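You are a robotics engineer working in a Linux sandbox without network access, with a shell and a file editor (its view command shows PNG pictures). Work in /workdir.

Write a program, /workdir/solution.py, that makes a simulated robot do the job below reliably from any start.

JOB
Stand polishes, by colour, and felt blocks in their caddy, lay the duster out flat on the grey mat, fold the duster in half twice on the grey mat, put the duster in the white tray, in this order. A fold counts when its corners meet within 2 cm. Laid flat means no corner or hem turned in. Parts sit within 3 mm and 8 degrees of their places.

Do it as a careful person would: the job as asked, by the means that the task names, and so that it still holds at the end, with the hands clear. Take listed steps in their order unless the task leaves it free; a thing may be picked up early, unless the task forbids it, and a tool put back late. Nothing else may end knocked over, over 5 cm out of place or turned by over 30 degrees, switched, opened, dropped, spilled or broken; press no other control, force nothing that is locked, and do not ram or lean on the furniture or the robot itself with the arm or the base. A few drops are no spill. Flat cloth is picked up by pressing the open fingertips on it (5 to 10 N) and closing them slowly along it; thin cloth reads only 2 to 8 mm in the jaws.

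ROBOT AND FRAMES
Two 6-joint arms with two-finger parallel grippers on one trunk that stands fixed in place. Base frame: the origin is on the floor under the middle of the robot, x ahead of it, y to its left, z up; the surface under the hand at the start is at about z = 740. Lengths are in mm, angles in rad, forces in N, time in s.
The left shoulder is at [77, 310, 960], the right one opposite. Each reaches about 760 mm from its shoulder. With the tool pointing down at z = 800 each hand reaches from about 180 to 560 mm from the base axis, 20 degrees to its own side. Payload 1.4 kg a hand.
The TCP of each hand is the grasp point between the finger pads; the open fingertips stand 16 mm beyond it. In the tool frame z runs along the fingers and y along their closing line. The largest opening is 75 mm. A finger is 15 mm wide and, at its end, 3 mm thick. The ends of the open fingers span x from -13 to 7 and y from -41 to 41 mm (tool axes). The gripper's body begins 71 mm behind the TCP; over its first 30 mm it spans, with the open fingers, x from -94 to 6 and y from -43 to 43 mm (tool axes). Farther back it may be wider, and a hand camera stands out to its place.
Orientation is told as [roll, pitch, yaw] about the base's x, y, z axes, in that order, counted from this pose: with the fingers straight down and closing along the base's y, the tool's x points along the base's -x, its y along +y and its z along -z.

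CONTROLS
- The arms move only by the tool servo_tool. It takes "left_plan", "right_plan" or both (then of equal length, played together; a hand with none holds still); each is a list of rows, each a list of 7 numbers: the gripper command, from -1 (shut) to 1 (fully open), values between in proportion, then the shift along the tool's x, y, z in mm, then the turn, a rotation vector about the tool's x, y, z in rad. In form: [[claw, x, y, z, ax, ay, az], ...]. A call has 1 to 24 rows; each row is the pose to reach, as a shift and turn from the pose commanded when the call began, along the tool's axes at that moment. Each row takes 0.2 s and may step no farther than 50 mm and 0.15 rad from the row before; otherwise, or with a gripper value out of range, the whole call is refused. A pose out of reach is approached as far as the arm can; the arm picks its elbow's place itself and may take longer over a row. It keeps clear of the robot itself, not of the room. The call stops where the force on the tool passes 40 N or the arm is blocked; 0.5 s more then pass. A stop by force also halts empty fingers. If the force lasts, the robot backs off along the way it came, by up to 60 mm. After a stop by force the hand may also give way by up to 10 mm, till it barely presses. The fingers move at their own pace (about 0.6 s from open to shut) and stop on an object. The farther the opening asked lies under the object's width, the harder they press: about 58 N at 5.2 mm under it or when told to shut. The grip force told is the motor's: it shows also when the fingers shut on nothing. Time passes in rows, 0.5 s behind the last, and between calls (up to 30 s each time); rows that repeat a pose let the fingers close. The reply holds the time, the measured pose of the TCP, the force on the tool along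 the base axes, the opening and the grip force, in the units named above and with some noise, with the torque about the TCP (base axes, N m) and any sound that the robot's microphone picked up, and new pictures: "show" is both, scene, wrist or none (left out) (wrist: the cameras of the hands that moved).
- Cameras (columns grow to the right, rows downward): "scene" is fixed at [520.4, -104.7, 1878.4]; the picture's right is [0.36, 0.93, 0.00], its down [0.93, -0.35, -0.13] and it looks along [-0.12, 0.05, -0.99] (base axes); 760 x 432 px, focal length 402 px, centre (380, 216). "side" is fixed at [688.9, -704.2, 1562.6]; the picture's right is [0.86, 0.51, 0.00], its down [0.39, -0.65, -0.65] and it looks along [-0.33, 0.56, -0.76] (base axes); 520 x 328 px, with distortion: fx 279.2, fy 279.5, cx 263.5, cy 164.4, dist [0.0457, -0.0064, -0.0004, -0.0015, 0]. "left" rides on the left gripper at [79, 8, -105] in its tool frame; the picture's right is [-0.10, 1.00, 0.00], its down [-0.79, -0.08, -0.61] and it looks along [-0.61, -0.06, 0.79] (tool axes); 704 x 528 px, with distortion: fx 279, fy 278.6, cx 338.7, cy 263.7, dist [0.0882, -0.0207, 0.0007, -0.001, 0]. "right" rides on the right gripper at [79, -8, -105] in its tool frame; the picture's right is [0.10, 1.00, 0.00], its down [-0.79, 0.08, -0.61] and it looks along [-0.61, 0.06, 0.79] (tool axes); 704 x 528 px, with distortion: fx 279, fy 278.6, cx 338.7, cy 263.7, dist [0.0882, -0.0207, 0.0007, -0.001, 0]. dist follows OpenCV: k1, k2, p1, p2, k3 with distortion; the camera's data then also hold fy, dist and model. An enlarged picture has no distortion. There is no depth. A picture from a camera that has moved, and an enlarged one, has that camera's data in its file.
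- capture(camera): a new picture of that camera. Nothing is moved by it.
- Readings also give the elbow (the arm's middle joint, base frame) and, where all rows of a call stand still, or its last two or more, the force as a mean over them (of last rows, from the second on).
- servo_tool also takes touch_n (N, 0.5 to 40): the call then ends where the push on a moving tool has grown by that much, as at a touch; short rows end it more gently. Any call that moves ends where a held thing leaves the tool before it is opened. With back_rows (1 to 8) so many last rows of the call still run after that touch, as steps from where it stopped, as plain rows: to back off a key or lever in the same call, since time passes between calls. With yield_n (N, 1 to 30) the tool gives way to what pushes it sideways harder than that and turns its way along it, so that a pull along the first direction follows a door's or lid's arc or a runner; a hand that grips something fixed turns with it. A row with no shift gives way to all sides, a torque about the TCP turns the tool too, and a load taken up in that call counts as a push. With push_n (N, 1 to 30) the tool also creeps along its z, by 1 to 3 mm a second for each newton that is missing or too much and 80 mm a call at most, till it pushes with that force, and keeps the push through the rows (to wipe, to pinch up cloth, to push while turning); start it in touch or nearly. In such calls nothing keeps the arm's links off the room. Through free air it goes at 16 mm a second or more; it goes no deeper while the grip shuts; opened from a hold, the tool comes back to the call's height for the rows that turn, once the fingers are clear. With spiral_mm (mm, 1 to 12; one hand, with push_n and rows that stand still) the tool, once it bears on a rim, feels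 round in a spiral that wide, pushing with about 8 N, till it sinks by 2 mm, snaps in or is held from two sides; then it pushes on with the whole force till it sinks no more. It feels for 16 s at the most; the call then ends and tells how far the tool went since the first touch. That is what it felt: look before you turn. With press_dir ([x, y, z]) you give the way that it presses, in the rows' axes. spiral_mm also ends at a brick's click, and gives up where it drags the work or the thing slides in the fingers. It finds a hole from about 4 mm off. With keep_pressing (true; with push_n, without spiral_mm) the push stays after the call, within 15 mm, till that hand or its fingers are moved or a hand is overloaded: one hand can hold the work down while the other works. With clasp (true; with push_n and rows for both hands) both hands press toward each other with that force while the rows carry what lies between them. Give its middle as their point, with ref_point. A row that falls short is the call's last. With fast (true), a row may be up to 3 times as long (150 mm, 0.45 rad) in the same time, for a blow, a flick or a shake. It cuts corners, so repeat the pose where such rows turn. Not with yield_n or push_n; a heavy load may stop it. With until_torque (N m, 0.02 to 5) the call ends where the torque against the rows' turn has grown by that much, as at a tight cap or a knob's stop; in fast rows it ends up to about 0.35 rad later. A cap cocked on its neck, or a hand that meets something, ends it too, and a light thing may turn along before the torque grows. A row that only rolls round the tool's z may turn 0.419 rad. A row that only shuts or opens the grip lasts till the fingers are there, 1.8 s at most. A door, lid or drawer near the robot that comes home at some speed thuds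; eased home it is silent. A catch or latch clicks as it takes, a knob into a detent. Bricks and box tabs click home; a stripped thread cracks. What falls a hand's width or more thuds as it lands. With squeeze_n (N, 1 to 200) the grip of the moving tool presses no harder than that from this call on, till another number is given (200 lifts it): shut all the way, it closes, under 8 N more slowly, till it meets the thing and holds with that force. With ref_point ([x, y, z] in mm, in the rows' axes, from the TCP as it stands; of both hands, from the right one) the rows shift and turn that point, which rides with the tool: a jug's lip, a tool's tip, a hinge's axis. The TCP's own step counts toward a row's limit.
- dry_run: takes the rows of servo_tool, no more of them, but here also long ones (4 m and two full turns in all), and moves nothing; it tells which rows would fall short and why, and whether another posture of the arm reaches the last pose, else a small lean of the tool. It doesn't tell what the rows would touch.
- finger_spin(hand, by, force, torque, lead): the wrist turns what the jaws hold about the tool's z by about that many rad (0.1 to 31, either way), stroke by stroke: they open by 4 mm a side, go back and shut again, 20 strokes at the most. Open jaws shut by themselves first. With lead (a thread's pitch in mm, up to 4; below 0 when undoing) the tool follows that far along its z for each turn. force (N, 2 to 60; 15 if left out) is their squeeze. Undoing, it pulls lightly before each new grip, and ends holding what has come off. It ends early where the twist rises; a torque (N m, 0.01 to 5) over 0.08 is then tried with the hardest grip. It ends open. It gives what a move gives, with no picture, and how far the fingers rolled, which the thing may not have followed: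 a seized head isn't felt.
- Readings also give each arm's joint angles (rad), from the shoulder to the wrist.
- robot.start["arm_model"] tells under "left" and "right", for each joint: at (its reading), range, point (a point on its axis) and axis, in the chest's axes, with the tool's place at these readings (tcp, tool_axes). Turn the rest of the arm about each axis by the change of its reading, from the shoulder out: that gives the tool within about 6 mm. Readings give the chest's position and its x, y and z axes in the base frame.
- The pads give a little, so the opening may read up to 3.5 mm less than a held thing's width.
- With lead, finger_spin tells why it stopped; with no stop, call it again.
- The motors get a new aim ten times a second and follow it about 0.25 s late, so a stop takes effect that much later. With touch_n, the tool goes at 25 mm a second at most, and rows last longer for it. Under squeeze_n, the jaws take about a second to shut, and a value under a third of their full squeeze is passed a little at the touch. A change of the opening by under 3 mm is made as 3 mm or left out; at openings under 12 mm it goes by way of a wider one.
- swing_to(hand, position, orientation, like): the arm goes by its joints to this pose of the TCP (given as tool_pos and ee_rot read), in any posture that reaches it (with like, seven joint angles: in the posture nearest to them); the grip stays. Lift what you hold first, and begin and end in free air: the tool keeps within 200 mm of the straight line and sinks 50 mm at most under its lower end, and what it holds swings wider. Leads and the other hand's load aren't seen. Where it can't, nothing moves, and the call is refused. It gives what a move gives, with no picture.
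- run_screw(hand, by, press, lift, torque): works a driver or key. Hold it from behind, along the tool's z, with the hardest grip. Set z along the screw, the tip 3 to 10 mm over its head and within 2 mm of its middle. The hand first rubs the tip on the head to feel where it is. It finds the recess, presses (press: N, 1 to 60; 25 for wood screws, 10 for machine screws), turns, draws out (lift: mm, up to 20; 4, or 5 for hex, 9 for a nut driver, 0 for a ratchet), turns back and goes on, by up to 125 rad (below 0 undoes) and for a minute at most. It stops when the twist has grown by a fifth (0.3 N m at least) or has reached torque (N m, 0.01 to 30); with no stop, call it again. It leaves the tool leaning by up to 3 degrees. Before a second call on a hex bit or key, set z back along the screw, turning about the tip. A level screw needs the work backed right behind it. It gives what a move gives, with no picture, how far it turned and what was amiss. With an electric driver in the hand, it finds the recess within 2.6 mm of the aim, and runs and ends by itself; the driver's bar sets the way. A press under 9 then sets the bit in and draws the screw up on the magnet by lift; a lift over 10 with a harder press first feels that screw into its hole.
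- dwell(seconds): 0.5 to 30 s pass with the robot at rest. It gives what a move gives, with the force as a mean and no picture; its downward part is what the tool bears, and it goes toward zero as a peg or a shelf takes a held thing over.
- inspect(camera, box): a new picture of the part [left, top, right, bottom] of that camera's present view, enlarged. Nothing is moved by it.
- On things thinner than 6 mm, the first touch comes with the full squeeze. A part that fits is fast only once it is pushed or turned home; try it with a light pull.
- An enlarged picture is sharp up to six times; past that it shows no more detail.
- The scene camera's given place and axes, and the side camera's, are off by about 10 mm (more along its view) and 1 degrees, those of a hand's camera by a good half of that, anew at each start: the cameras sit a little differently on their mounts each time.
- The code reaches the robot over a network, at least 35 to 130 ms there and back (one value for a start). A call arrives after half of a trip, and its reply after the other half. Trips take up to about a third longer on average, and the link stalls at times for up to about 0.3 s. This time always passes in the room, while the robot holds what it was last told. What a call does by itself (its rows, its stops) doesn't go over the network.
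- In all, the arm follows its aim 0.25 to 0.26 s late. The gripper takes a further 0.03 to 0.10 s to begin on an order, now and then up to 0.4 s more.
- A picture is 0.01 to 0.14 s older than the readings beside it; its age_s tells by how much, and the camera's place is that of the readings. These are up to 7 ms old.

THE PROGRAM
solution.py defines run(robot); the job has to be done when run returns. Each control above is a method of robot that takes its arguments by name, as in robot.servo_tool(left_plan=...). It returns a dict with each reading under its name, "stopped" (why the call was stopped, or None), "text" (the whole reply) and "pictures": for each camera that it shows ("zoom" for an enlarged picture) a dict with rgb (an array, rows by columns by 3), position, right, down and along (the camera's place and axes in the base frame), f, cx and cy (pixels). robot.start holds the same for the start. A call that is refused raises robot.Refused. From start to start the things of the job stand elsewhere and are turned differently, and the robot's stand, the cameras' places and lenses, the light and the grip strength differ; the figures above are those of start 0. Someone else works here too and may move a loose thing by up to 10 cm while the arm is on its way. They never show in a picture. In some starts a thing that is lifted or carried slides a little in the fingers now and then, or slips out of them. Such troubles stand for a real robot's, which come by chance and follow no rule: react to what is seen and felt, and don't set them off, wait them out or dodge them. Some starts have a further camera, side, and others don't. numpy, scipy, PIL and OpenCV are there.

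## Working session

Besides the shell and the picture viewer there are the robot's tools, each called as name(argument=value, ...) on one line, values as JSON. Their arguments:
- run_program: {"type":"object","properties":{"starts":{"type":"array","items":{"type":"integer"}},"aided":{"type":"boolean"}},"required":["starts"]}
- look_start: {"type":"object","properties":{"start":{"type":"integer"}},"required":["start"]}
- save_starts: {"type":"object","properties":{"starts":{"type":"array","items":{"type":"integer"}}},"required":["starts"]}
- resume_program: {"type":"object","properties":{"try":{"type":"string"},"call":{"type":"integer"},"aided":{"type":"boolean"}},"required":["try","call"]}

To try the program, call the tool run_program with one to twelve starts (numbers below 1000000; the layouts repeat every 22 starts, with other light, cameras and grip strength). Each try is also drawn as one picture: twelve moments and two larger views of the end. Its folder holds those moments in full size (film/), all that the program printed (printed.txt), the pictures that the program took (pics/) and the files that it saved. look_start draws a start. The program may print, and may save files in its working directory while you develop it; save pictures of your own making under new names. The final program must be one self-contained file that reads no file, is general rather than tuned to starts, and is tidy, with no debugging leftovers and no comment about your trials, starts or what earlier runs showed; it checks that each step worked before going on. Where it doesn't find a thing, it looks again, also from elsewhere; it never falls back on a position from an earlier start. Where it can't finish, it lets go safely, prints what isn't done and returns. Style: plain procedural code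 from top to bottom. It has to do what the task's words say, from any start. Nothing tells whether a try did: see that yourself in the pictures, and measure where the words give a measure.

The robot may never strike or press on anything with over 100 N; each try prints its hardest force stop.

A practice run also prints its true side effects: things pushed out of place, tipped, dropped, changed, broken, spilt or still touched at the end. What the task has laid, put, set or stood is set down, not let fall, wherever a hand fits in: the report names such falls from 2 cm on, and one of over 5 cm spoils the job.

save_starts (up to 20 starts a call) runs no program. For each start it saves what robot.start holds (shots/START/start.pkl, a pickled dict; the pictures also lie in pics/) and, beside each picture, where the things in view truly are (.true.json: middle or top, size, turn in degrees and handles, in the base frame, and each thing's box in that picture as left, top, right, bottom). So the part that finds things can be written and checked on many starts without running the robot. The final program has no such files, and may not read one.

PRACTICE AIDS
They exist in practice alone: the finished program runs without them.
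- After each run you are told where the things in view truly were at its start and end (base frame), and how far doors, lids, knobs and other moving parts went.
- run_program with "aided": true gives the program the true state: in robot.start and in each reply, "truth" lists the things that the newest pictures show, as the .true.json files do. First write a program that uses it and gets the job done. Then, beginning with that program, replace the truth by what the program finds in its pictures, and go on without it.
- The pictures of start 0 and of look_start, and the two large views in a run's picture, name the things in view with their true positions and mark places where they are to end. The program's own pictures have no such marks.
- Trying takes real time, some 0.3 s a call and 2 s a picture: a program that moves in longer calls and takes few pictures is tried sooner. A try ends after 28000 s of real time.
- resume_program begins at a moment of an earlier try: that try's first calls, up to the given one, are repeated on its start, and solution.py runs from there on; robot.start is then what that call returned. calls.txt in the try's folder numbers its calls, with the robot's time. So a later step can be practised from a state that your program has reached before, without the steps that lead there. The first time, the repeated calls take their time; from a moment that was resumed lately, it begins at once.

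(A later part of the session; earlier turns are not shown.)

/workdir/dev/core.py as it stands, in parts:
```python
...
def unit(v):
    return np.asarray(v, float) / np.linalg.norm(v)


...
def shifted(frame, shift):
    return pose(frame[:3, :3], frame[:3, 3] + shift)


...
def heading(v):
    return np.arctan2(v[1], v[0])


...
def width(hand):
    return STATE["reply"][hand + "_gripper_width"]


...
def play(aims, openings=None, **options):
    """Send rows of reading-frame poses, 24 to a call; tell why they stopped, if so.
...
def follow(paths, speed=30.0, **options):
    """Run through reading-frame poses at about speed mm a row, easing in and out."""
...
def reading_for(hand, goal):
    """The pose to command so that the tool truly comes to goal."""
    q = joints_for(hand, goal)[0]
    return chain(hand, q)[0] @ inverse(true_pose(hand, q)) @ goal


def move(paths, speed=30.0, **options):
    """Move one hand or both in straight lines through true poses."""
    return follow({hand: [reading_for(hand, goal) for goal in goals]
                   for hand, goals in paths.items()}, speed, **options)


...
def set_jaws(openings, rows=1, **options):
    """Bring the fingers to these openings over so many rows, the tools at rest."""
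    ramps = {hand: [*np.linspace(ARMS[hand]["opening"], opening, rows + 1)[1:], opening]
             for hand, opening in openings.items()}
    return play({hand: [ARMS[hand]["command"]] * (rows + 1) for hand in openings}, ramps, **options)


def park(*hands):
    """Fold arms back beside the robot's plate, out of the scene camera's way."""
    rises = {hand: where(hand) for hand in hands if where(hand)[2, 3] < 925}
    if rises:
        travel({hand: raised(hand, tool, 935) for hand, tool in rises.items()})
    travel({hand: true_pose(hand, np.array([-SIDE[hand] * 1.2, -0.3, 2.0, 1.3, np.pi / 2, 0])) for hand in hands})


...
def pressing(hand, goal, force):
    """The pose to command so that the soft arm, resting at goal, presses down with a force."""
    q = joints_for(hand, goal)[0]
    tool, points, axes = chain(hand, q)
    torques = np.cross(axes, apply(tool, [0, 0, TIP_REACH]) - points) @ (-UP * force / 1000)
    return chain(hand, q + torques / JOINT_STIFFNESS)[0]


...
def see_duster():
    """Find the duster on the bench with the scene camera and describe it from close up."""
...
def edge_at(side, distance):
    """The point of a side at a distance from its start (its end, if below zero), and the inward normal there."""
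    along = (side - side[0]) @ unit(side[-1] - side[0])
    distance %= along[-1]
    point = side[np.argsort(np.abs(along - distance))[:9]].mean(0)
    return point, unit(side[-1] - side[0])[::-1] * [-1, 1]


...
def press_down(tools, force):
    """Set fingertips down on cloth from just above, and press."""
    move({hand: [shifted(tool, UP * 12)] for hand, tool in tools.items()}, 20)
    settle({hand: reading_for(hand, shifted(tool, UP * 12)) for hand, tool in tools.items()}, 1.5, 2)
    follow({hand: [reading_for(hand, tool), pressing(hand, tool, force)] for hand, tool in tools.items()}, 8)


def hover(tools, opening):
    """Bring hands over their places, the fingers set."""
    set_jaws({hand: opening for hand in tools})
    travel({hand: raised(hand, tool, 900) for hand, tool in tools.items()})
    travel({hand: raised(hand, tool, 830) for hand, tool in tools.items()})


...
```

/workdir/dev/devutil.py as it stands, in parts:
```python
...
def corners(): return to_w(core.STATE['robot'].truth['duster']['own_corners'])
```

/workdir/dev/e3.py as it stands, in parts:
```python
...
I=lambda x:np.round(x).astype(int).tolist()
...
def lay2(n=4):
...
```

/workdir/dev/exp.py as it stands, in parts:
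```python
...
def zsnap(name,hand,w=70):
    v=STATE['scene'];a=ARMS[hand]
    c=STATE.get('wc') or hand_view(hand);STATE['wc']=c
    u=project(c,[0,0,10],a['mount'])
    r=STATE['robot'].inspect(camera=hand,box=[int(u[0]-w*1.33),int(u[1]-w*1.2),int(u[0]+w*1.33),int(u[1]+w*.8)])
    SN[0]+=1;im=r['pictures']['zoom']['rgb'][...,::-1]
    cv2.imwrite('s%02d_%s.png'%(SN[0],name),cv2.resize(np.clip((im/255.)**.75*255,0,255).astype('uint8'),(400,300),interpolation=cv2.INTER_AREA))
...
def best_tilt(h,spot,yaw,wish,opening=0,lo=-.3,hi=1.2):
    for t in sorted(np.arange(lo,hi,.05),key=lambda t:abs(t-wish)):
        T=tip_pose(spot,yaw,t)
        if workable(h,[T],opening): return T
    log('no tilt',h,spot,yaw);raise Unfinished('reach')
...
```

View /workdir/out/a.png

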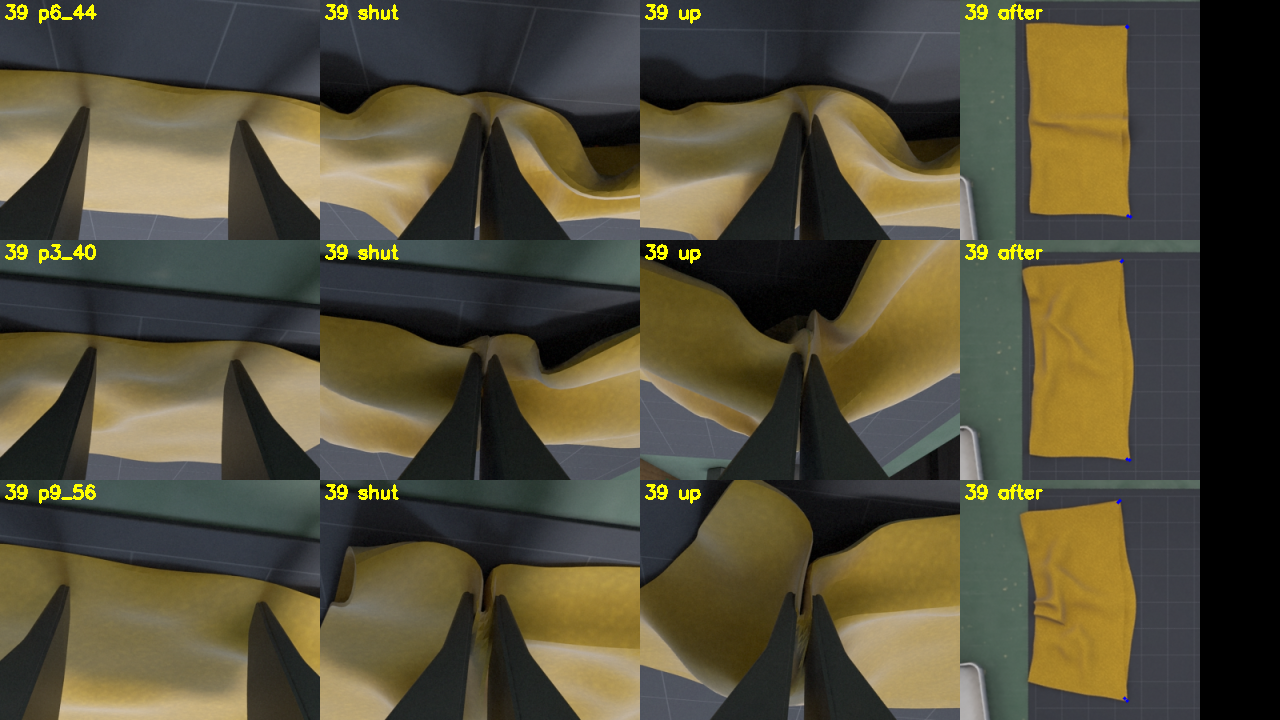

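```bash
cd /workdir; grep -A3 "call 197" runs/060_start39/dev.txt | cut -c1-100; sed -n 195,199p runs/060_start39/calls.txt | cut -c1-200; for d in $(ls runs | sort -V | awk -F_ '$1>=42 && $1<=55'); do if grep -q "W1" runs/$d/dev.txt 2>/dev/null; then echo -n "$d "; grep -E "W1" runs/$d/dev.txt | cut -d']' -f2- | cut -c1-110;  grep -E "(laid|lay) corners" runs/$d/dev.txt | tail -1| cut -d']' -f2- | cut -c1-90; grep -E "fold1 corners" runs/$d/dev.txt | cut -d']' -f2- | cut -c1-90; fi; done
```

```text
[197 355] call 197 servo_tool stopped: stopped in row 5 (right hand): the force on the tool passed i
[209 372] tube -62 3 40 9 tip [-2, -3] W 4.4 2.1
[233 412] tube 62 9 56 10 tip [-1, 0] W 7.4 4.8
195 351.8 s servo_tool
196 353.2 s servo_tool
197 354.7 s servo_tool
198 355.5 s servo_tool
199 356.3 s servo_tool
042_start1  W1 1 [3.0, 2.4]
 lay corners [[-160, 173, 1], [-178, -129, 1], [123, -150, 1], [139, 144, 2]] 747.0 1.0
 fold1 corners [[-51, 174, 1], [-96, -125, 3], [-95, -140, 1], [-68, 160, 1]] 770.0 0.53
042_start2  W1 1 [2.3, 2.0]
 lay corners [[-155, 177, 1], [-181, -124, 1], [121, -152, 1], [142, 144, 2]] 751.0 1.0
 fold1 corners [[-44, 175, 1], [-98, -122, 3], [-98, -136, 1], [-58, 163, 1]] 768.0 0.53
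042_start5  W1 1 [2.0, 2.0]
 lay corners [[-152, 181, 1], [-180, -120, 1], [122, -149, 1], [143, 151, 2]] 747.0 1.0
 fold1 corners [[-70, 168, 3], [-102, -133, 2], [-100, -136, 1], [-63, 164, 1]] 756.0 0.53
042_start15  W1 1 [2.2, 1.9]
 lay corners [[-161, 157, 1], [-181, -144, 1], [119, -165, 1], [136, 135, 2]] 746.0 1.0
 fold1 corners [[-80, 158, 3], [-88, -145, 2], [-85, -148, 1], [-75, 153, 1]] 755.0 0.54
042_start17  W1 1 [2.0, 2.0]
 lay corners [[-153, 174, 1], [-181, -127, 1], [122, -154, 1], [143, 144, 2]] 746.0 1.0
 fold1 corners [[-72, 163, 1], [-97, -138, 1], [-73, -152, 1], [-69, 150, 1]] 770.0 0.53
043_start1  W1 [2.4, 2.1] [[-126, 181, 1], [-163, -120, 1], [105, -148, 1], [114, 151, 2]] [array([-15. , 132.9]), array(
 fold1 corners [[-51, 174, 1], [-96, -125, 3], [-96, -140, 1], [-70, 160, 1]] 765.0 0.53
044_start1  W1 [2.4, 2.1] [[-125, 181, 1], [-163, -120, 1], [104, -147, 1], [114, 151, 2]]
045_start17  W1 [2.2, 2.0] [[-116, 182, 1], [-161, -118, 1], [105, -153, 1], [120, 149, 2]]
046_start1  W1 [2.1, 2.1] [[-125, 180, 1], [-162, -120, 1], [105, -147, 1], [108, 154, 2]]
047_start1  W1 1 [2.1, 2.1] F [8.8, 7.6] tip [[0, 3], [-1, 0]] g [ 19.  18. -18. -18.]
 lay corners [[-156, 176, 1], [-181, -125, 1], [121, -152, 1], [143, 146, 2]] 746.0 1.0
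 fold1 corners [[-71, 163, 3], [-83, -140, 3], [-85, -143, 1], [-62, 158, 1]] 757.0 0.52
047_start2  W1 1 [2.0, 2.0] F [7.1, 8.4] tip [[0, 3], [-1, -2]] g [ 39.  17. -18. -19.]
 lay corners [[-156, 175, 1], [-180, -126, 1], [122, -152, 1], [142, 147, 2]] 747.0 1.0
 fold1 corners [[-52, 173, 1], [-91, -126, 3], [-93, -140, 1], [-67, 160, 1]] 759.0 0.55
047_start3  W1 1 [2.0, 2.0] F [7.5, 7.2] tip [[-2, 0], [-1, -1]] g [ 16.  18. -20. -18.]
 lay corners [[-157, 170, 1], [-181, -130, 1], [122, -150, 1], [138, 148, 2]] 749.0 1.0
 fold1 corners [[-73, 160, 3], [-95, -142, 2], [-95, -144, 1], [-70, 158, 1]] 756.0 0.52
047_start5  W1 1 [2.0, 2.0] F [7.9, 8.4] tip [[1, 2], [-1, 0]] g [ 18.  18. -18. -14.]
 lay corners [[-154, 181, 1], [-181, -120, 1], [121, -147, 1], [141, 152, 2]] 751.0 1.0
 fold1 corners [[-69, 165, 3], [-99, -136, 2], [-95, -140, 1], [-62, 160, 1]] 755.0 0.53
047_start11  W1 1 [2.1, 2.1] F [9.4, 6.4] tip [[-1, 2], [-1, 1]] g [ 16.  19. -18. -17.]
 lay corners [[-156, 173, 1], [-182, -127, 1], [121, -151, 1], [137, 144, 2]] 749.0 1.0
 fold1 corners [[-77, 159, 3], [-93, -143, 3], [-93, -147, 1], [-73, 152, 1]] 756.0 0.52
047_start15  W1 1 [1.9, 1.9] F [8.9, 9.3] tip [[0, 1], [0, -2]] g [ 17.  18. -17. -16.]
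 lay corners [[-159, 157, 1], [-178, -145, 1], [124, -164, 1], [137, 133, 2]] 748.0 1.0
 fold1 corners [[-76, 159, 3], [-91, -144, 2], [-90, -147, 1], [-70, 154, 1]] 756.0 0.53
047_start16  W1 1 [2.4, 2.4] F [9.8, 11.5] tip [[-1, 1], [-1, 1]] g [ 20.  20. -19. -18.]
 lay corners [[-158, 173, 1], [-180, -129, 1], [123, -152, 1], [141, 148, 2]] 748.0 1.0
 fold1 corners [[-76, 161, 3], [-96, -141, 3], [-96, -146, 1], [-71, 156, 1]] 757.0 0.53
047_start17  W1 1 [2.4, 2.5] F [8.1, 7.6] tip [[0, 1], [-1, -2]] g [ 16.  17. -17. -21.]
 lay corners [[-155, 169, 1], [-180, -132, 1], [120, -159, 1], [142, 140, 2]] 747.0 1.0
 fold1 corners [[-68, 168, 3], [-108, -132, 3], [-108, -135, 1], [-63, 163, 1]] 756.0 0.52
055_start1  W1 1 [2.1, 2.1] F [9.0, 6.7] tip [[1, 3], [-1, -1]] g [ 19.  17. -19. -15.]
 laid corners [[-154, 179, 1], [-181, -122, 1], [122, -151, 1], [143, 149, 2]] 747.0 1.0
 fold1 corners [[-74, 163, 3], [-85, -140, 2], [-82, -145, 1], [-67, 156, 1]] 756.0 0.53
055_start5  W1 1 [2.0, 2.0] F [7.9, 7.9] tip [[-1, 2], [0, -2]] g [ 20.  18. -16. -14.]
 laid corners [[-153, 180, 1], [-178, -121, 1], [124, -147, 1], [142, 152, 2]] 747.0 1.0
 fold1 corners [[-69, 167, 3], [-95, -135, 2], [-94, -141, 1], [-65, 160, 1]] 756.0 0.53
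055_start15  W1 1 [2.7, 2.4] F [8.5, 8.0] tip [[0, 1], [0, 0]] g [ 20.  19. -17. -18.]
 laid corners [[-161, 161, 1], [-180, -140, 1], [120, -158, 1], [135, 139, 2]] 749.0 1.0
 fold1 corners [[-74, 164, 1], [-93, -138, 2], [-89, -134, 1], [-49, 164, 1]] 767.0 0.52
055_start17  W1 1 [2.7, 2.5] F [6.6, 6.7] tip [[2, 3], [-2, -3]] g [ 19.  16. -18. -21.]
 laid corners [[-155, 171, 1], [-179, -130, 1], [122, -154, 1], [141, 147, 2]] 747.0 1.0
 fold1 corners [[-74, 161, 2], [-97, -136, 3], [-97, -138, 1], [-69, 162, 1]] 756.0 0.53
055_start23  W1 1 [2.3, 1.9] F [8.3, 7.9] tip [[0, 3], [0, -1]] g [ 17.  21. -16. -18.]
 laid corners [[-158, 173, 1], [-181, -128, 1], [122, -153, 1], [140, 145, 2]] 747.0 1.0
 fold1 corners [[-78, 162, 3], [-95, -141, 2], [-93, -146, 1], [-73, 155, 1]] 757.0 0.53
055_start27  W1 1 [2.1, 2.1] F [8.7, 7.9] tip [[1, 2], [0, -1]] g [ 17.  16. -18. -18.]
 laid corners [[-156, 160, 1], [-179, -140, 1], [121, -164, 1], [141, 134, 2]] 749.0 1.0
 fold1 corners [[-71, 165, 3], [-97, -137, 3], [-92, -136, 1], [-63, 160, 1]] 755.0 0.52
055_start39  W1 1 [2.1, 2.1] F [7.5, 8.9] tip [[2, 1], [-1, -1]] g [ 21.  16. -17. -16.]
 laid corners [[-155, 159, 1], [-180, -142, 1], [122, -166, 1], [139, 132, 2]] 748.0 1.0
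 fold1 corners [[-71, 162, 2], [-97, -134, 3], [-97, -136, 1], [-66, 161, 1]] 757.0 0.53
```

```bash
cd /workdir/dev; cat >> e4.py <<'E'
def shut(hands,op,v):
    cmd=lambda n:{h:[ARMS[h]['command']]*n for h in hands}
    if v==0: set_jaws({h:0 for h in hands},int(op/4.5))
    elif v==1:
        r=[*np.arange(op-7,11.9,-7),0,0];play(cmd(len(r)),{h:r for h in hands})
    elif v==2: play(cmd(2),{h:[0,0] for h in hands})
    elif v==3: play(cmd(8),{h:[0]*8 for h in hands},squeeze_n=6);play(cmd(2),{h:[0,0] for h in hands},squeeze_n=200)
def lab(n=12,op=36,force=7):
    rng=np.random.default_rng(int(abs(STATE['scene']['position'][0])*100));v0=rng.integers(4);E={'left':(0,3),'right':(1,2)}
    for i in range(n):
        if i%4==0:
            park(*HANDS);lay2(2);d=see_duster();c=corners()[:,:2];off={}
            for h,side in (('right',d['sides'][0]),('left',d['sides'][2])): a,b=c[list(E[h])];off[h]=(edge_at(side,150)[0]-(a+b)/2)@(unit(b-a)[::-1]*[-1,1])
        c=corners()[:,:2];G={};A={};x=rng.uniform(25,55)*rng.choice([-1,1]);v=(i+v0)%4
        for h in HANDS:
            a,b=c[list(E[h])];A[h]=unit(b-a);nn=A[h][::-1]*[-1,1];inw=-SIDE[h]*nn
            G[h]=best_tilt(h,at((a+b)/2+nn*off[h]*.85+A[h]*x*SIDE[h]+inw*9,743),heading(inw),.58,op,.3,.76)
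        if i%4==0: hover(G,op)
        else: set_jaws({h:op for h in HANDS})
        press_down(G,force);shut(HANDS,op,v);w=[width(h) for h in HANDS];c1=tb()
        move({h:[shifted(G[h],UP*15)] for h in HANDS},10);c2=tb()
        log('LAB',v,' '.join('%s W %.1f %.1f g %s %s'%(h[0],w[k],width(h),I((c1-c)[list(E[h])]@A[h]),I((c2-c)[list(E[h])]@A[h])) for k,h in enumerate(HANDS)))
        follow({h:[reading_for(h,G[h]),pressing(h,G[h],5)] for h in HANDS},8);set_jaws({h:56 for h in HANDS},8);move({h:[shifted(G[h],UP*30)] for h in HANDS},12);tb()
    for s,op,turn in ((32,32,0),(45,50,0),(40,44,1),(50,44,.5)):
        c=corners()[:,:2];G={}
        for h,k in (('left',0),('right',1)):
            inw=unit(c.mean(0)-c[k]);G[h]=best_tilt(h,at(c[k]+inw*s,743),heading(inw)+(SIDE[h]*np.pi/2*turn if turn<1 else -SIDE[h]*np.pi/2*(-1)),.5,op,.1,.9)
        hover(G,op);press_down(G,force);shut(HANDS,op,1);w=[width(h) for h in HANDS];move({h:[shifted(G[h],UP*30)] for h in HANDS},10)
        log('DIAG',s,op,turn,w,[width(h) for h in HANDS]);zsnap('d%d'%s,'left');STATE['wc']=None
        follow({h:[reading_for(h,G[h]),pressing(h,G[h],5)] for h in HANDS},8);set_jaws({h:op+12 for h in HANDS},8);move({h:[shifted(G[h],UP*30)] for h in HANDS},12);tb()
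E
cat > ../solution.py <<'E'
import sys,os; sys.path.insert(0,'/workdir/dev')
from e4 import *
def run(robot):
    cal(robot);LIMIT[0]=560
    if lay2(3): lab()
E
```

```text
(no output)
```

run_program(starts=[1,5,15,23], aided=true)

```text
start 1: the program crashed; ended at 561 s after 267 calls; force stops 0; side effects: none; picture: runs/061_start1/film.png
truly, at the start (base frame, mm): polish caddy middle [568.0, 323.0, 757.0], turned -109.0 degrees; coarse polish middle [425.0, 316.0, 786.0], turned 13.0 degrees; medium polish middle [385.0, 208.0, 786.0], turned 0.0 degrees; fine polish middle [366.0, 272.0, 786.0], turned -140.0 degrees; felt block middle [437.0, 439.0, 772.0], turned -112.0 degrees; felt block middle [294.0, 265.0, 772.0], turned 75.0 degrees; duster middle [391.0, -354.0, 740.0], its own corners [[244.0, -189.0, 735.0], [239.0, -490.0, 716.0], [530.0, -512.0, 741.0], [546.0, -211.0, 745.0]], 100% lying open; grey mat top [475.0, -30.0, 742.0], turned -90.0 degrees; white tray top [661.0, -379.0, 744.0], turned -86.0 degrees; tray middle [661.0, -379.0, 752.0], turned -86.0 degrees
truly, at the end (base frame, mm): polish caddy middle [568.0, 323.0, 757.0], turned -109.0 degrees; coarse polish middle [425.0, 316.0, 786.0], turned 13.0 degrees; medium polish middle [385.0, 209.0, 786.0], turned 3.0 degrees; fine polish middle [360.0, 277.0, 786.0], turned -140.0 degrees; felt block middle [437.0, 439.0, 772.0], turned -112.0 degrees; felt block middle [294.0, 265.0, 772.0], turned 75.0 degrees; duster middle [466.0, -29.0, 744.0], its own corners [[305.0, 114.0, 743.0], [340.0, -183.0, 743.0], [601.0, -173.0, 743.0], [590.0, 129.0, 744.0]], 94% lying open; grey mat top [475.0, -30.0, 742.0], turned -90.0 degrees; white tray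 top [661.0, -379.0, 744.0], turned -86.0 degrees; tray middle [661.0, -379.0, 752.0], turned -86.0 degrees; small enamel tin middle [770.0, 380.0, 776.0], turned -65.0 degrees
Traceback (most recent call last):
  File "solution.py", line 5, in run
    if lay2(3): lab()
                ~~~^^
  File "/workdir/dev/e4.py", line 171, in lab
    follow({h:[reading_for(h,G[h]),pressing(h,G[h],5)] for h in HANDS},8);set_jaws({h:56 for h in HANDS},8);move({h:[shifted(G[h],UP*30)] for h in HANDS},12);tb()
                                                                                                                                                              ~~^^
  File "/workdir/dev/exp.py", line 325, in tb
    STATE['robot'].capture(camera='scene');c=corners()[:,:2];return c
    ~~~~~~~~~~~~~~~~~~~~~~^^^^^^^^^^^^^^^^
  File "/workdir/dev/devutil.py", line 13, in f
    if s.t>LIMIT[0]: LIMIT[0]=1e9;raise core.Unfinished('dev time limit')
                                  ^^^^^^^^^^^^^^^^^^^^^^^^^^^^^^^^^^^^^^^
core.Unfinished: dev time limit

start 5: the program crashed; ended at 571 s after 299 calls; force stops 0; side effects: pk cloth is still touched; picture: runs/061_start5/film.png
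truly, at the start (base frame, mm): polish caddy middle [496.0, 501.0, 757.0], turned -97.0 degrees; coarse polish middle [398.0, 559.0, 786.0], turned 70.0 degrees; medium polish middle [373.0, 433.0, 786.0], turned 101.0 degrees; fine polish middle [336.0, 500.0, 786.0], turned -142.0 degrees; felt block middle [281.0, 608.0, 772.0], turned -58.0 degrees; felt block middle [265.0, 412.0, 772.0], turned -84.0 degrees; duster middle [357.0, -162.0, 741.0], its own corners [[203.0, -3.0, 741.0], [199.0, -304.0, 741.0], [503.0, -314.0, 741.0], [506.0, -14.0, 744.0]], 100% lying open; grey mat top [425.0, 170.0, 742.0], turned -90.0 degrees; white tray top [615.0, -155.0, 744.0], turned -88.0 degrees; tray middle [615.0, -155.0, 752.0], turned -88.0 degrees
truly, at the end (base frame, mm): polish caddy middle [496.0, 501.0, 757.0], turned -97.0 degrees; coarse polish middle [398.0, 559.0, 786.0], turned 70.0 degrees; medium polish middle [373.0, 433.0, 786.0], turned 100.0 degrees; fine polish middle [336.0, 500.0, 786.0], turned -142.0 degrees; felt block middle [281.0, 608.0, 772.0], turned -58.0 degrees; felt block middle [265.0, 412.0, 772.0], turned -84.0 degrees; duster middle [397.0, 171.0, 744.0], its own corners [[280.0, 347.0, 743.0], [224.0, 55.0, 743.0], [515.0, 4.0, 743.0], [549.0, 304.0, 744.0]], 97% lying open; grey mat top [425.0, 170.0, 742.0], turned -90.0 degrees; white tray top [615.0, -155.0, 744.0], turned -88.0 degrees; tray middle [615.0, -155.0, 752.0], turned -88.0 degrees; small enamel tin middle [720.0, 580.0, 776.0], turned -65.0 degrees
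Traceback (most recent call last):
  File "solution.py", line 5, in run
    if lay2(3): lab()
                ~~~^^
  File "/workdir/dev/e4.py", line 171, in lab
    follow({h:[reading_for(h,G[h]),pressing(h,G[h],5)] for h in HANDS},8);set_jaws({h:56 for h in HANDS},8);move({h:[shifted(G[h],UP*30)] for h in HANDS},12);tb()
                                                                                                            ~~~~^^^^^^^^^^^^^^^^^^^^^^^^^^^^^^^^^^^^^^^^^^^^^
  File "/workdir/dev/core.py", line 321, in move
    return follow({hand: [reading_for(hand, goal) for goal in goals]
  File "/workdir/dev/core.py", line 309, in follow
    return play({hand: [blend(frames[i], frames[i + 1], share) for i, share in spots]
  File "/workdir/dev/core.py", line 274, in play
    reply = STATE["reply"] = STATE["robot"].servo_tool(**plans, **options)
                             ~~~~~~~~~~~~~~~~~~~~~~~~~^^^^^^^^^^^^^^^^^^^^
  File "/workdir/dev/devutil.py", line 13, in f
    if s.t>LIMIT[0]: LIMIT[0]=1e9;raise core.Unfinished('dev time limit')
                                  ^^^^^^^^^^^^^^^^^^^^^^^^^^^^^^^^^^^^^^^
core.Unfinished: dev time limit

start 15: the program crashed; ended at 482 s after 305 calls; force stops 1, the hardest at 40 N; side effects: none; picture: runs/061_start15/film.png
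truly, at the start (base frame, mm): polish caddy middle [541.0, 361.0, 757.0], turned 87.0 degrees; coarse polish middle [432.0, 414.0, 786.0], turned -63.0 degrees; medium polish middle [353.0, 265.0, 786.0], turned 44.0 degrees; fine polish middle [367.0, 396.0, 786.0], turned 45.0 degrees; felt block middle [357.0, 524.0, 772.0], turned 155.0 degrees; felt block middle [280.0, 295.0, 772.0], turned 79.0 degrees; duster middle [352.0, -344.0, 741.0], its own corners [[195.0, -187.0, 740.0], [196.0, -489.0, 740.0], [500.0, -494.0, 741.0], [499.0, -192.0, 742.0]], 100% lying open; grey mat top [425.0, 20.0, 742.0], turned -90.0 degrees; white tray top [654.0, -319.0, 744.0], turned -93.0 degrees
truly, at the end (base frame, mm): polish caddy middle [541.0, 361.0, 757.0], turned 87.0 degrees; coarse polish middle [432.0, 414.0, 786.0], turned -63.0 degrees; medium polish middle [353.0, 265.0, 786.0], turned 44.0 degrees; fine polish middle [367.0, 396.0, 786.0], turned 45.0 degrees; felt block middle [357.0, 524.0, 772.0], turned 155.0 degrees; felt block middle [280.0, 295.0, 772.0], turned 79.0 degrees; duster middle [377.0, 7.0, 744.0], its own corners [[239.0, 176.0, 743.0], [229.0, -125.0, 743.0], [484.0, -162.0, 743.0], [536.0, 135.0, 744.0]], 96% lying open; grey mat top [425.0, 20.0, 742.0], turned -90.0 degrees; white tray top [654.0, -319.0, 744.0], turned -93.0 degrees; tray middle [654.0, -319.0, 752.0], turned -93.0 degrees
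Traceback (most recent call last):
  File "solution.py", line 5, in run
    if lay2(3): lab()
                ~~~^^
  File "/workdir/dev/e4.py", line 175, in lab
    inw=unit(c.mean(0)-c[k]);G[h]=best_tilt(h,at(c[k]+inw*s,743),heading(inw)+(SIDE[h]*np.pi/2*turn if turn<1 else -SIDE[h]*np.pi/2*(-1)),.5,op,.1,.9)
                                  ~~~~~~~~~^^^^^^^^^^^^^^^^^^^^^^^^^^^^^^^^^^^^^^^^^^^^^^^^^^^^^^^^^^^^^^^^^^^^^^^^^^^^^^^^^^^^^^^^^^^^^^^^^^^^^^^^^^^
  File "/workdir/dev/exp.py", line 213, in best_tilt
    log('no tilt',h,spot,yaw);raise Unfinished('reach')
                              ^^^^^^^^^^^^^^^^^^^^^^^^^
core.Unfinished: reach

start 23: the program crashed; ended at 562 s after 304 calls; force stops 0; side effects: pk cloth is still touched; picture: runs/061_start23/film.png
truly, at the start (base frame, mm): polish caddy middle [568.0, 323.0, 757.0], turned -109.0 degrees; coarse polish middle [425.0, 316.0, 786.0], turned 13.0 degrees; medium polish middle [385.0, 208.0, 786.0], turned 0.0 degrees; fine polish middle [366.0, 272.0, 786.0], turned -140.0 degrees; felt block middle [437.0, 439.0, 772.0], turned -112.0 degrees; felt block middle [294.0, 265.0, 772.0], turned 75.0 degrees; duster middle [391.0, -354.0, 740.0], its own corners [[244.0, -189.0, 735.0], [239.0, -490.0, 716.0], [530.0, -512.0, 741.0], [546.0, -211.0, 745.0]], 100% lying open; grey mat top [475.0, -30.0, 742.0], turned -90.0 degrees; white tray top [661.0, -379.0, 744.0], turned -86.0 degrees
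truly, at the end (base frame, mm): polish caddy middle [568.0, 323.0, 757.0], turned -109.0 degrees; coarse polish middle [425.0, 316.0, 786.0], turned 13.0 degrees; medium polish middle [385.0, 208.0, 786.0], turned 0.0 degrees; fine polish middle [366.0, 272.0, 786.0], turned -140.0 degrees; felt block middle [437.0, 439.0, 772.0], turned -112.0 degrees; felt block middle [294.0, 265.0, 772.0], turned 75.0 degrees; duster middle [452.0, -26.0, 745.0], its own corners [[326.0, 144.0, 743.0], [305.0, -155.0, 743.0], [557.0, -196.0, 743.0], [602.0, 102.0, 744.0]], 92% lying open; grey mat top [475.0, -30.0, 742.0], turned -90.0 degrees; white tray top [661.0, -379.0, 744.0], turned -86.0 degrees; tray middle [661.0, -379.0, 752.0], turned -86.0 degrees; small enamel tin middle [770.0, 380.0, 776.0], turned -65.0 degrees
Traceback (most recent call last):
  File "solution.py", line 5, in run
    if lay2(3): lab()
                ~~~^^
  File "/workdir/dev/e4.py", line 171, in lab
    follow({h:[reading_for(h,G[h]),pressing(h,G[h],5)] for h in HANDS},8);set_jaws({h:56 for h in HANDS},8);move({h:[shifted(G[h],UP*30)] for h in HANDS},12);tb()
                                                                                                            ~~~~^^^^^^^^^^^^^^^^^^^^^^^^^^^^^^^^^^^^^^^^^^^^^
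  File "/workdir/dev/core.py", line 321, in move
    return follow({hand: [reading_for(hand, goal) for goal in goals]
  File "/workdir/dev/core.py", line 309, in follow
    return play({hand: [blend(frames[i], frames[i + 1], share) for i, share in spots]
  File "/workdir/dev/core.py", line 274, in play
    reply = STATE["reply"] = STATE["robot"].servo_tool(**plans, **options)
                             ~~~~~~~~~~~~~~~~~~~~~~~~~^^^^^^^^^^^^^^^^^^^^
  File "/workdir/dev/devutil.py", line 13, in f
    if s.t>LIMIT[0]: LIMIT[0]=1e9;raise core.Unfinished('dev time limit')
                                  ^^^^^^^^^^^^^^^^^^^^^^^^^^^^^^^^^^^^^^^
core.Unfinished: dev time limit
```

```bash
cd /workdir; cat $(ls -d runs/061*/dev.txt) | grep -E "LAB" | cut -d']' -f2- | sort -s -k2,2 | tr -d ',' | cut -c6-; cat runs/061*/dev.txt | grep -E "DIAG|stopped|no tilt" | cut -d']' -f2- | cut -c1-100| sort -s -k2,2; tail -qn2 runs/061*/printed.txt
```

```text
0 l W 2.1 2.1 g [15 -16] [12 -20] r W 2.7 2.4 g [16 -15] [14 -16]
0 l W 3.3 2.4 g [22 -10] [21 -10] r W 2.1 2.1 g [26 -33] [22 -32]
0 l W 0.0 0.0 g [-1 2] [-1 8] r W 1.9 1.9 g [6 -1] [-1 -10]
0 l W 10.0 9.5 g [-11 -4] [-11 -5] r W 8.4 8.4 g [0 14] [0 15]
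0 l W 0.0 0.0 g [16 -1] [8 -1] r W 0.0 0.0 g [-1 5] [-1 7]
0 l W 2.7 2.7 g [9 -20] [9 -21] r W 2.3 2.3 g [13 -3] [11 -8]
0 l W 1.5 1.5 g [37 -9] [29 -10] r W 1.9 1.9 g [-5 -10] [-5 -11]
0 l W 2.3 2.3 g [18 -3] [17 -6] r W 2.3 2.3 g [0 -27] [-2 -27]
0 l W 2.0 2.0 g [17 -20] [12 -23] r W 2.0 2.0 g [21 -15] [19 -17]
0 l W 2.0 2.0 g [18 -16] [18 -20] r W 1.8 1.8 g [16 -12] [14 -14]
0 l W 2.0 2.0 g [10 -13] [11 -16] r W 1.8 1.8 g [16 -14] [15 -16]
1 l W 1.8 1.8 g [13 -18] [13 -17] r W 2.1 2.1 g [15 -14] [10 -16]
1 l W 2.1 2.1 g [8 -21] [4 -26] r W 2.1 2.1 g [7 4] [6 3]
1 l W 2.2 2.2 g [8 -3] [5 -4] r W 1.9 1.9 g [8 -11] [6 -17]
1 l W 0.0 0.0 g [16 7] [14 10] r W 1.9 1.9 g [6 -15] [6 -18]
1 l W 0.0 0.0 g [22 2] [16 12] r W 1.9 1.9 g [-7 -8] [-7 -14]
1 l W 1.9 1.9 g [19 -19] [14 -22] r W 1.9 1.9 g [17 -17] [19 -19]
1 l W 1.5 1.5 g [24 -10] [23 -9] r W 1.9 1.9 g [11 -17] [11 -23]
1 l W 2.3 2.3 g [33 -47] [32 -37] r W 1.9 1.9 g [17 -23] [19 -35]
1 l W 1.6 1.6 g [34 -19] [19 -23] r W 2.0 2.0 g [-2 -16] [-4 -20]
1 l W 2.2 2.2 g [4 -43] [4 -40] r W 1.8 1.8 g [17 -2] [17 -2]
1 l W 2.0 2.0 g [25 -12] [20 -8] r W 2.5 2.5 g [13 -15] [11 -16]
2 l W 3.0 3.0 g [23 -11] [19 -16] r W 2.1 2.1 g [9 -18] [8 -21]
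2 l W 1.5 1.5 g [26 1] [26 -6] r W 1.8 1.8 g [0 -39] [0 -35]
2 l W 2.4 2.4 g [18 -18] [15 -28] r W 1.9 1.9 g [31 -56] [28 -54]
2 l W 1.9 1.9 g [19 -17] [19 -19] r W 1.9 1.9 g [17 -11] [16 -13]
2 l W 0.0 0.0 g [16 9] [16 9] r W 2.4 2.4 g [16 -16] [8 -23]
2 l W 1.9 1.9 g [-6 -20] [-10 -25] r W 2.3 2.3 g [16 -16] [14 -18]
2 l W 1.9 1.9 g [14 -16] [13 -18] r W 1.5 1.5 g [-1 2] [-1 -4]
2 l W 1.9 1.9 g [-22 -24] [-30 -27] r W 1.9 1.9 g [35 21] [32 21]
2 l W 2.0 2.0 g [6 -20] [6 -23] r W 1.6 1.6 g [0 -9] [-1 -13]
2 l W 0.0 0.0 g [-8 -11] [-8 -9] r W 2.2 2.2 g [14 -1] [7 -7]
2 l W 2.2 2.2 g [-7 -23] [-6 -24] r W 2.2 2.2 g [15 -11] [14 -14]
3 l W 2.1 2.1 g [19 -16] [18 -19] r W 2.1 2.1 g [16 -20] [10 -25]
3 l W 2.4 2.1 g [24 -10] [24 -16] r W 1.8 1.8 g [10 -30] [9 -30]
3 l W 2.4 2.1 g [34 -15] [31 -19] r W 1.8 1.8 g [17 -26] [14 -32]
3 l W 1.9 1.9 g [31 -15] [32 -24] r W 2.4 2.2 g [7 6] [2 5]
3 l W 1.9 1.9 g [-9 -22] [-11 -26] r W 2.2 2.2 g [15 -10] [19 -12]
3 l W 2.2 2.2 g [18 -28] [17 -28] r W 2.4 2.4 g [14 -17] [10 -22]
3 l W 2.3 2.3 g [33 -23] [29 -27] r W 2.3 2.3 g [24 -31] [20 -29]
3 l W 1.5 1.5 g [-13 -37] [-13 -32] r W 1.5 1.5 g [14 -22] [3 -24]
3 l W 1.9 1.9 g [15 -4] [17 -5] r W 1.9 1.9 g [2 -21] [1 -23]
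3 l W 2.0 2.0 g [-5 -19] [-5 -22] r W 2.7 2.7 g [9 -12] [5 -15]
3 l W 4.3 1.8 g [14 6] [13 8] r W 2.3 2.3 g [12 -12] [10 -14]
 call 110 servo_tool stopped: None ["left hand out of reach, approached as far as the arm can: row 1
 call 117 servo_tool stopped: stopped in row 3 (left hand): the held thing left the tool; the comman
 call 124 servo_tool stopped: None ["left hand out of reach, approached as far as the arm can: row 1
 call 137 servo_tool stopped: None ["right hand out of reach, approached as far as the arm can: row 
 call 150 servo_tool stopped: None ["left hand out of reach, approached as far as the arm can: row 1
 call 187 servo_tool stopped: None ["left hand out of reach, approached as far as the arm can: row 1
 call 201 servo_tool stopped: None ["left hand out of reach, approached as far as the arm can: row 1
 call 205 servo_tool stopped: None ["right hand out of reach, approached as far as the arm can: row 
 call 208 servo_tool stopped: stopped in row 7 (left hand): the held thing left the tool; the comman
 call 209 servo_tool stopped: stopped in row 6 (left hand): the force on the tool passed its limit a
 call 214 servo_tool stopped: None ["left hand out of reach, approached as far as the arm can: row 1
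 call 227 servo_tool stopped: None ["left hand out of reach, approached as far as the arm can: row 1
 call 231 servo_tool stopped: None ["right hand out of reach, approached as far as the arm can: row 
 call 254 servo_tool stopped: None ["right hand out of reach, approached as far as the arm can: row 
 call 290 servo_tool stopped: None ["left hand out of reach, approached as far as the arm can: row 1
 call 291 servo_tool stopped: None ["right hand out of reach, approached as far as the arm can: row 
 call 303 servo_tool stopped: None ["left hand out of reach, approached as far as the arm can: row 1
 no tilt left [253.7 152.8 743. ] -0.9069087934085058
                                  ^^^^^^^^^^^^^^^^^^^^^^^^^^^^^^^^^^^^^^^
core.Unfinished: dev time limit
                              ^^^^^^^^^^^^^^^^^^^^^^^^^
core.Unfinished: reach
                                  ^^^^^^^^^^^^^^^^^^^^^^^^^^^^^^^^^^^^^^^
core.Unfinished: dev time limit
                                  ^^^^^^^^^^^^^^^^^^^^^^^^^^^^^^^^^^^^^^^
core.Unfinished: dev time limit
```

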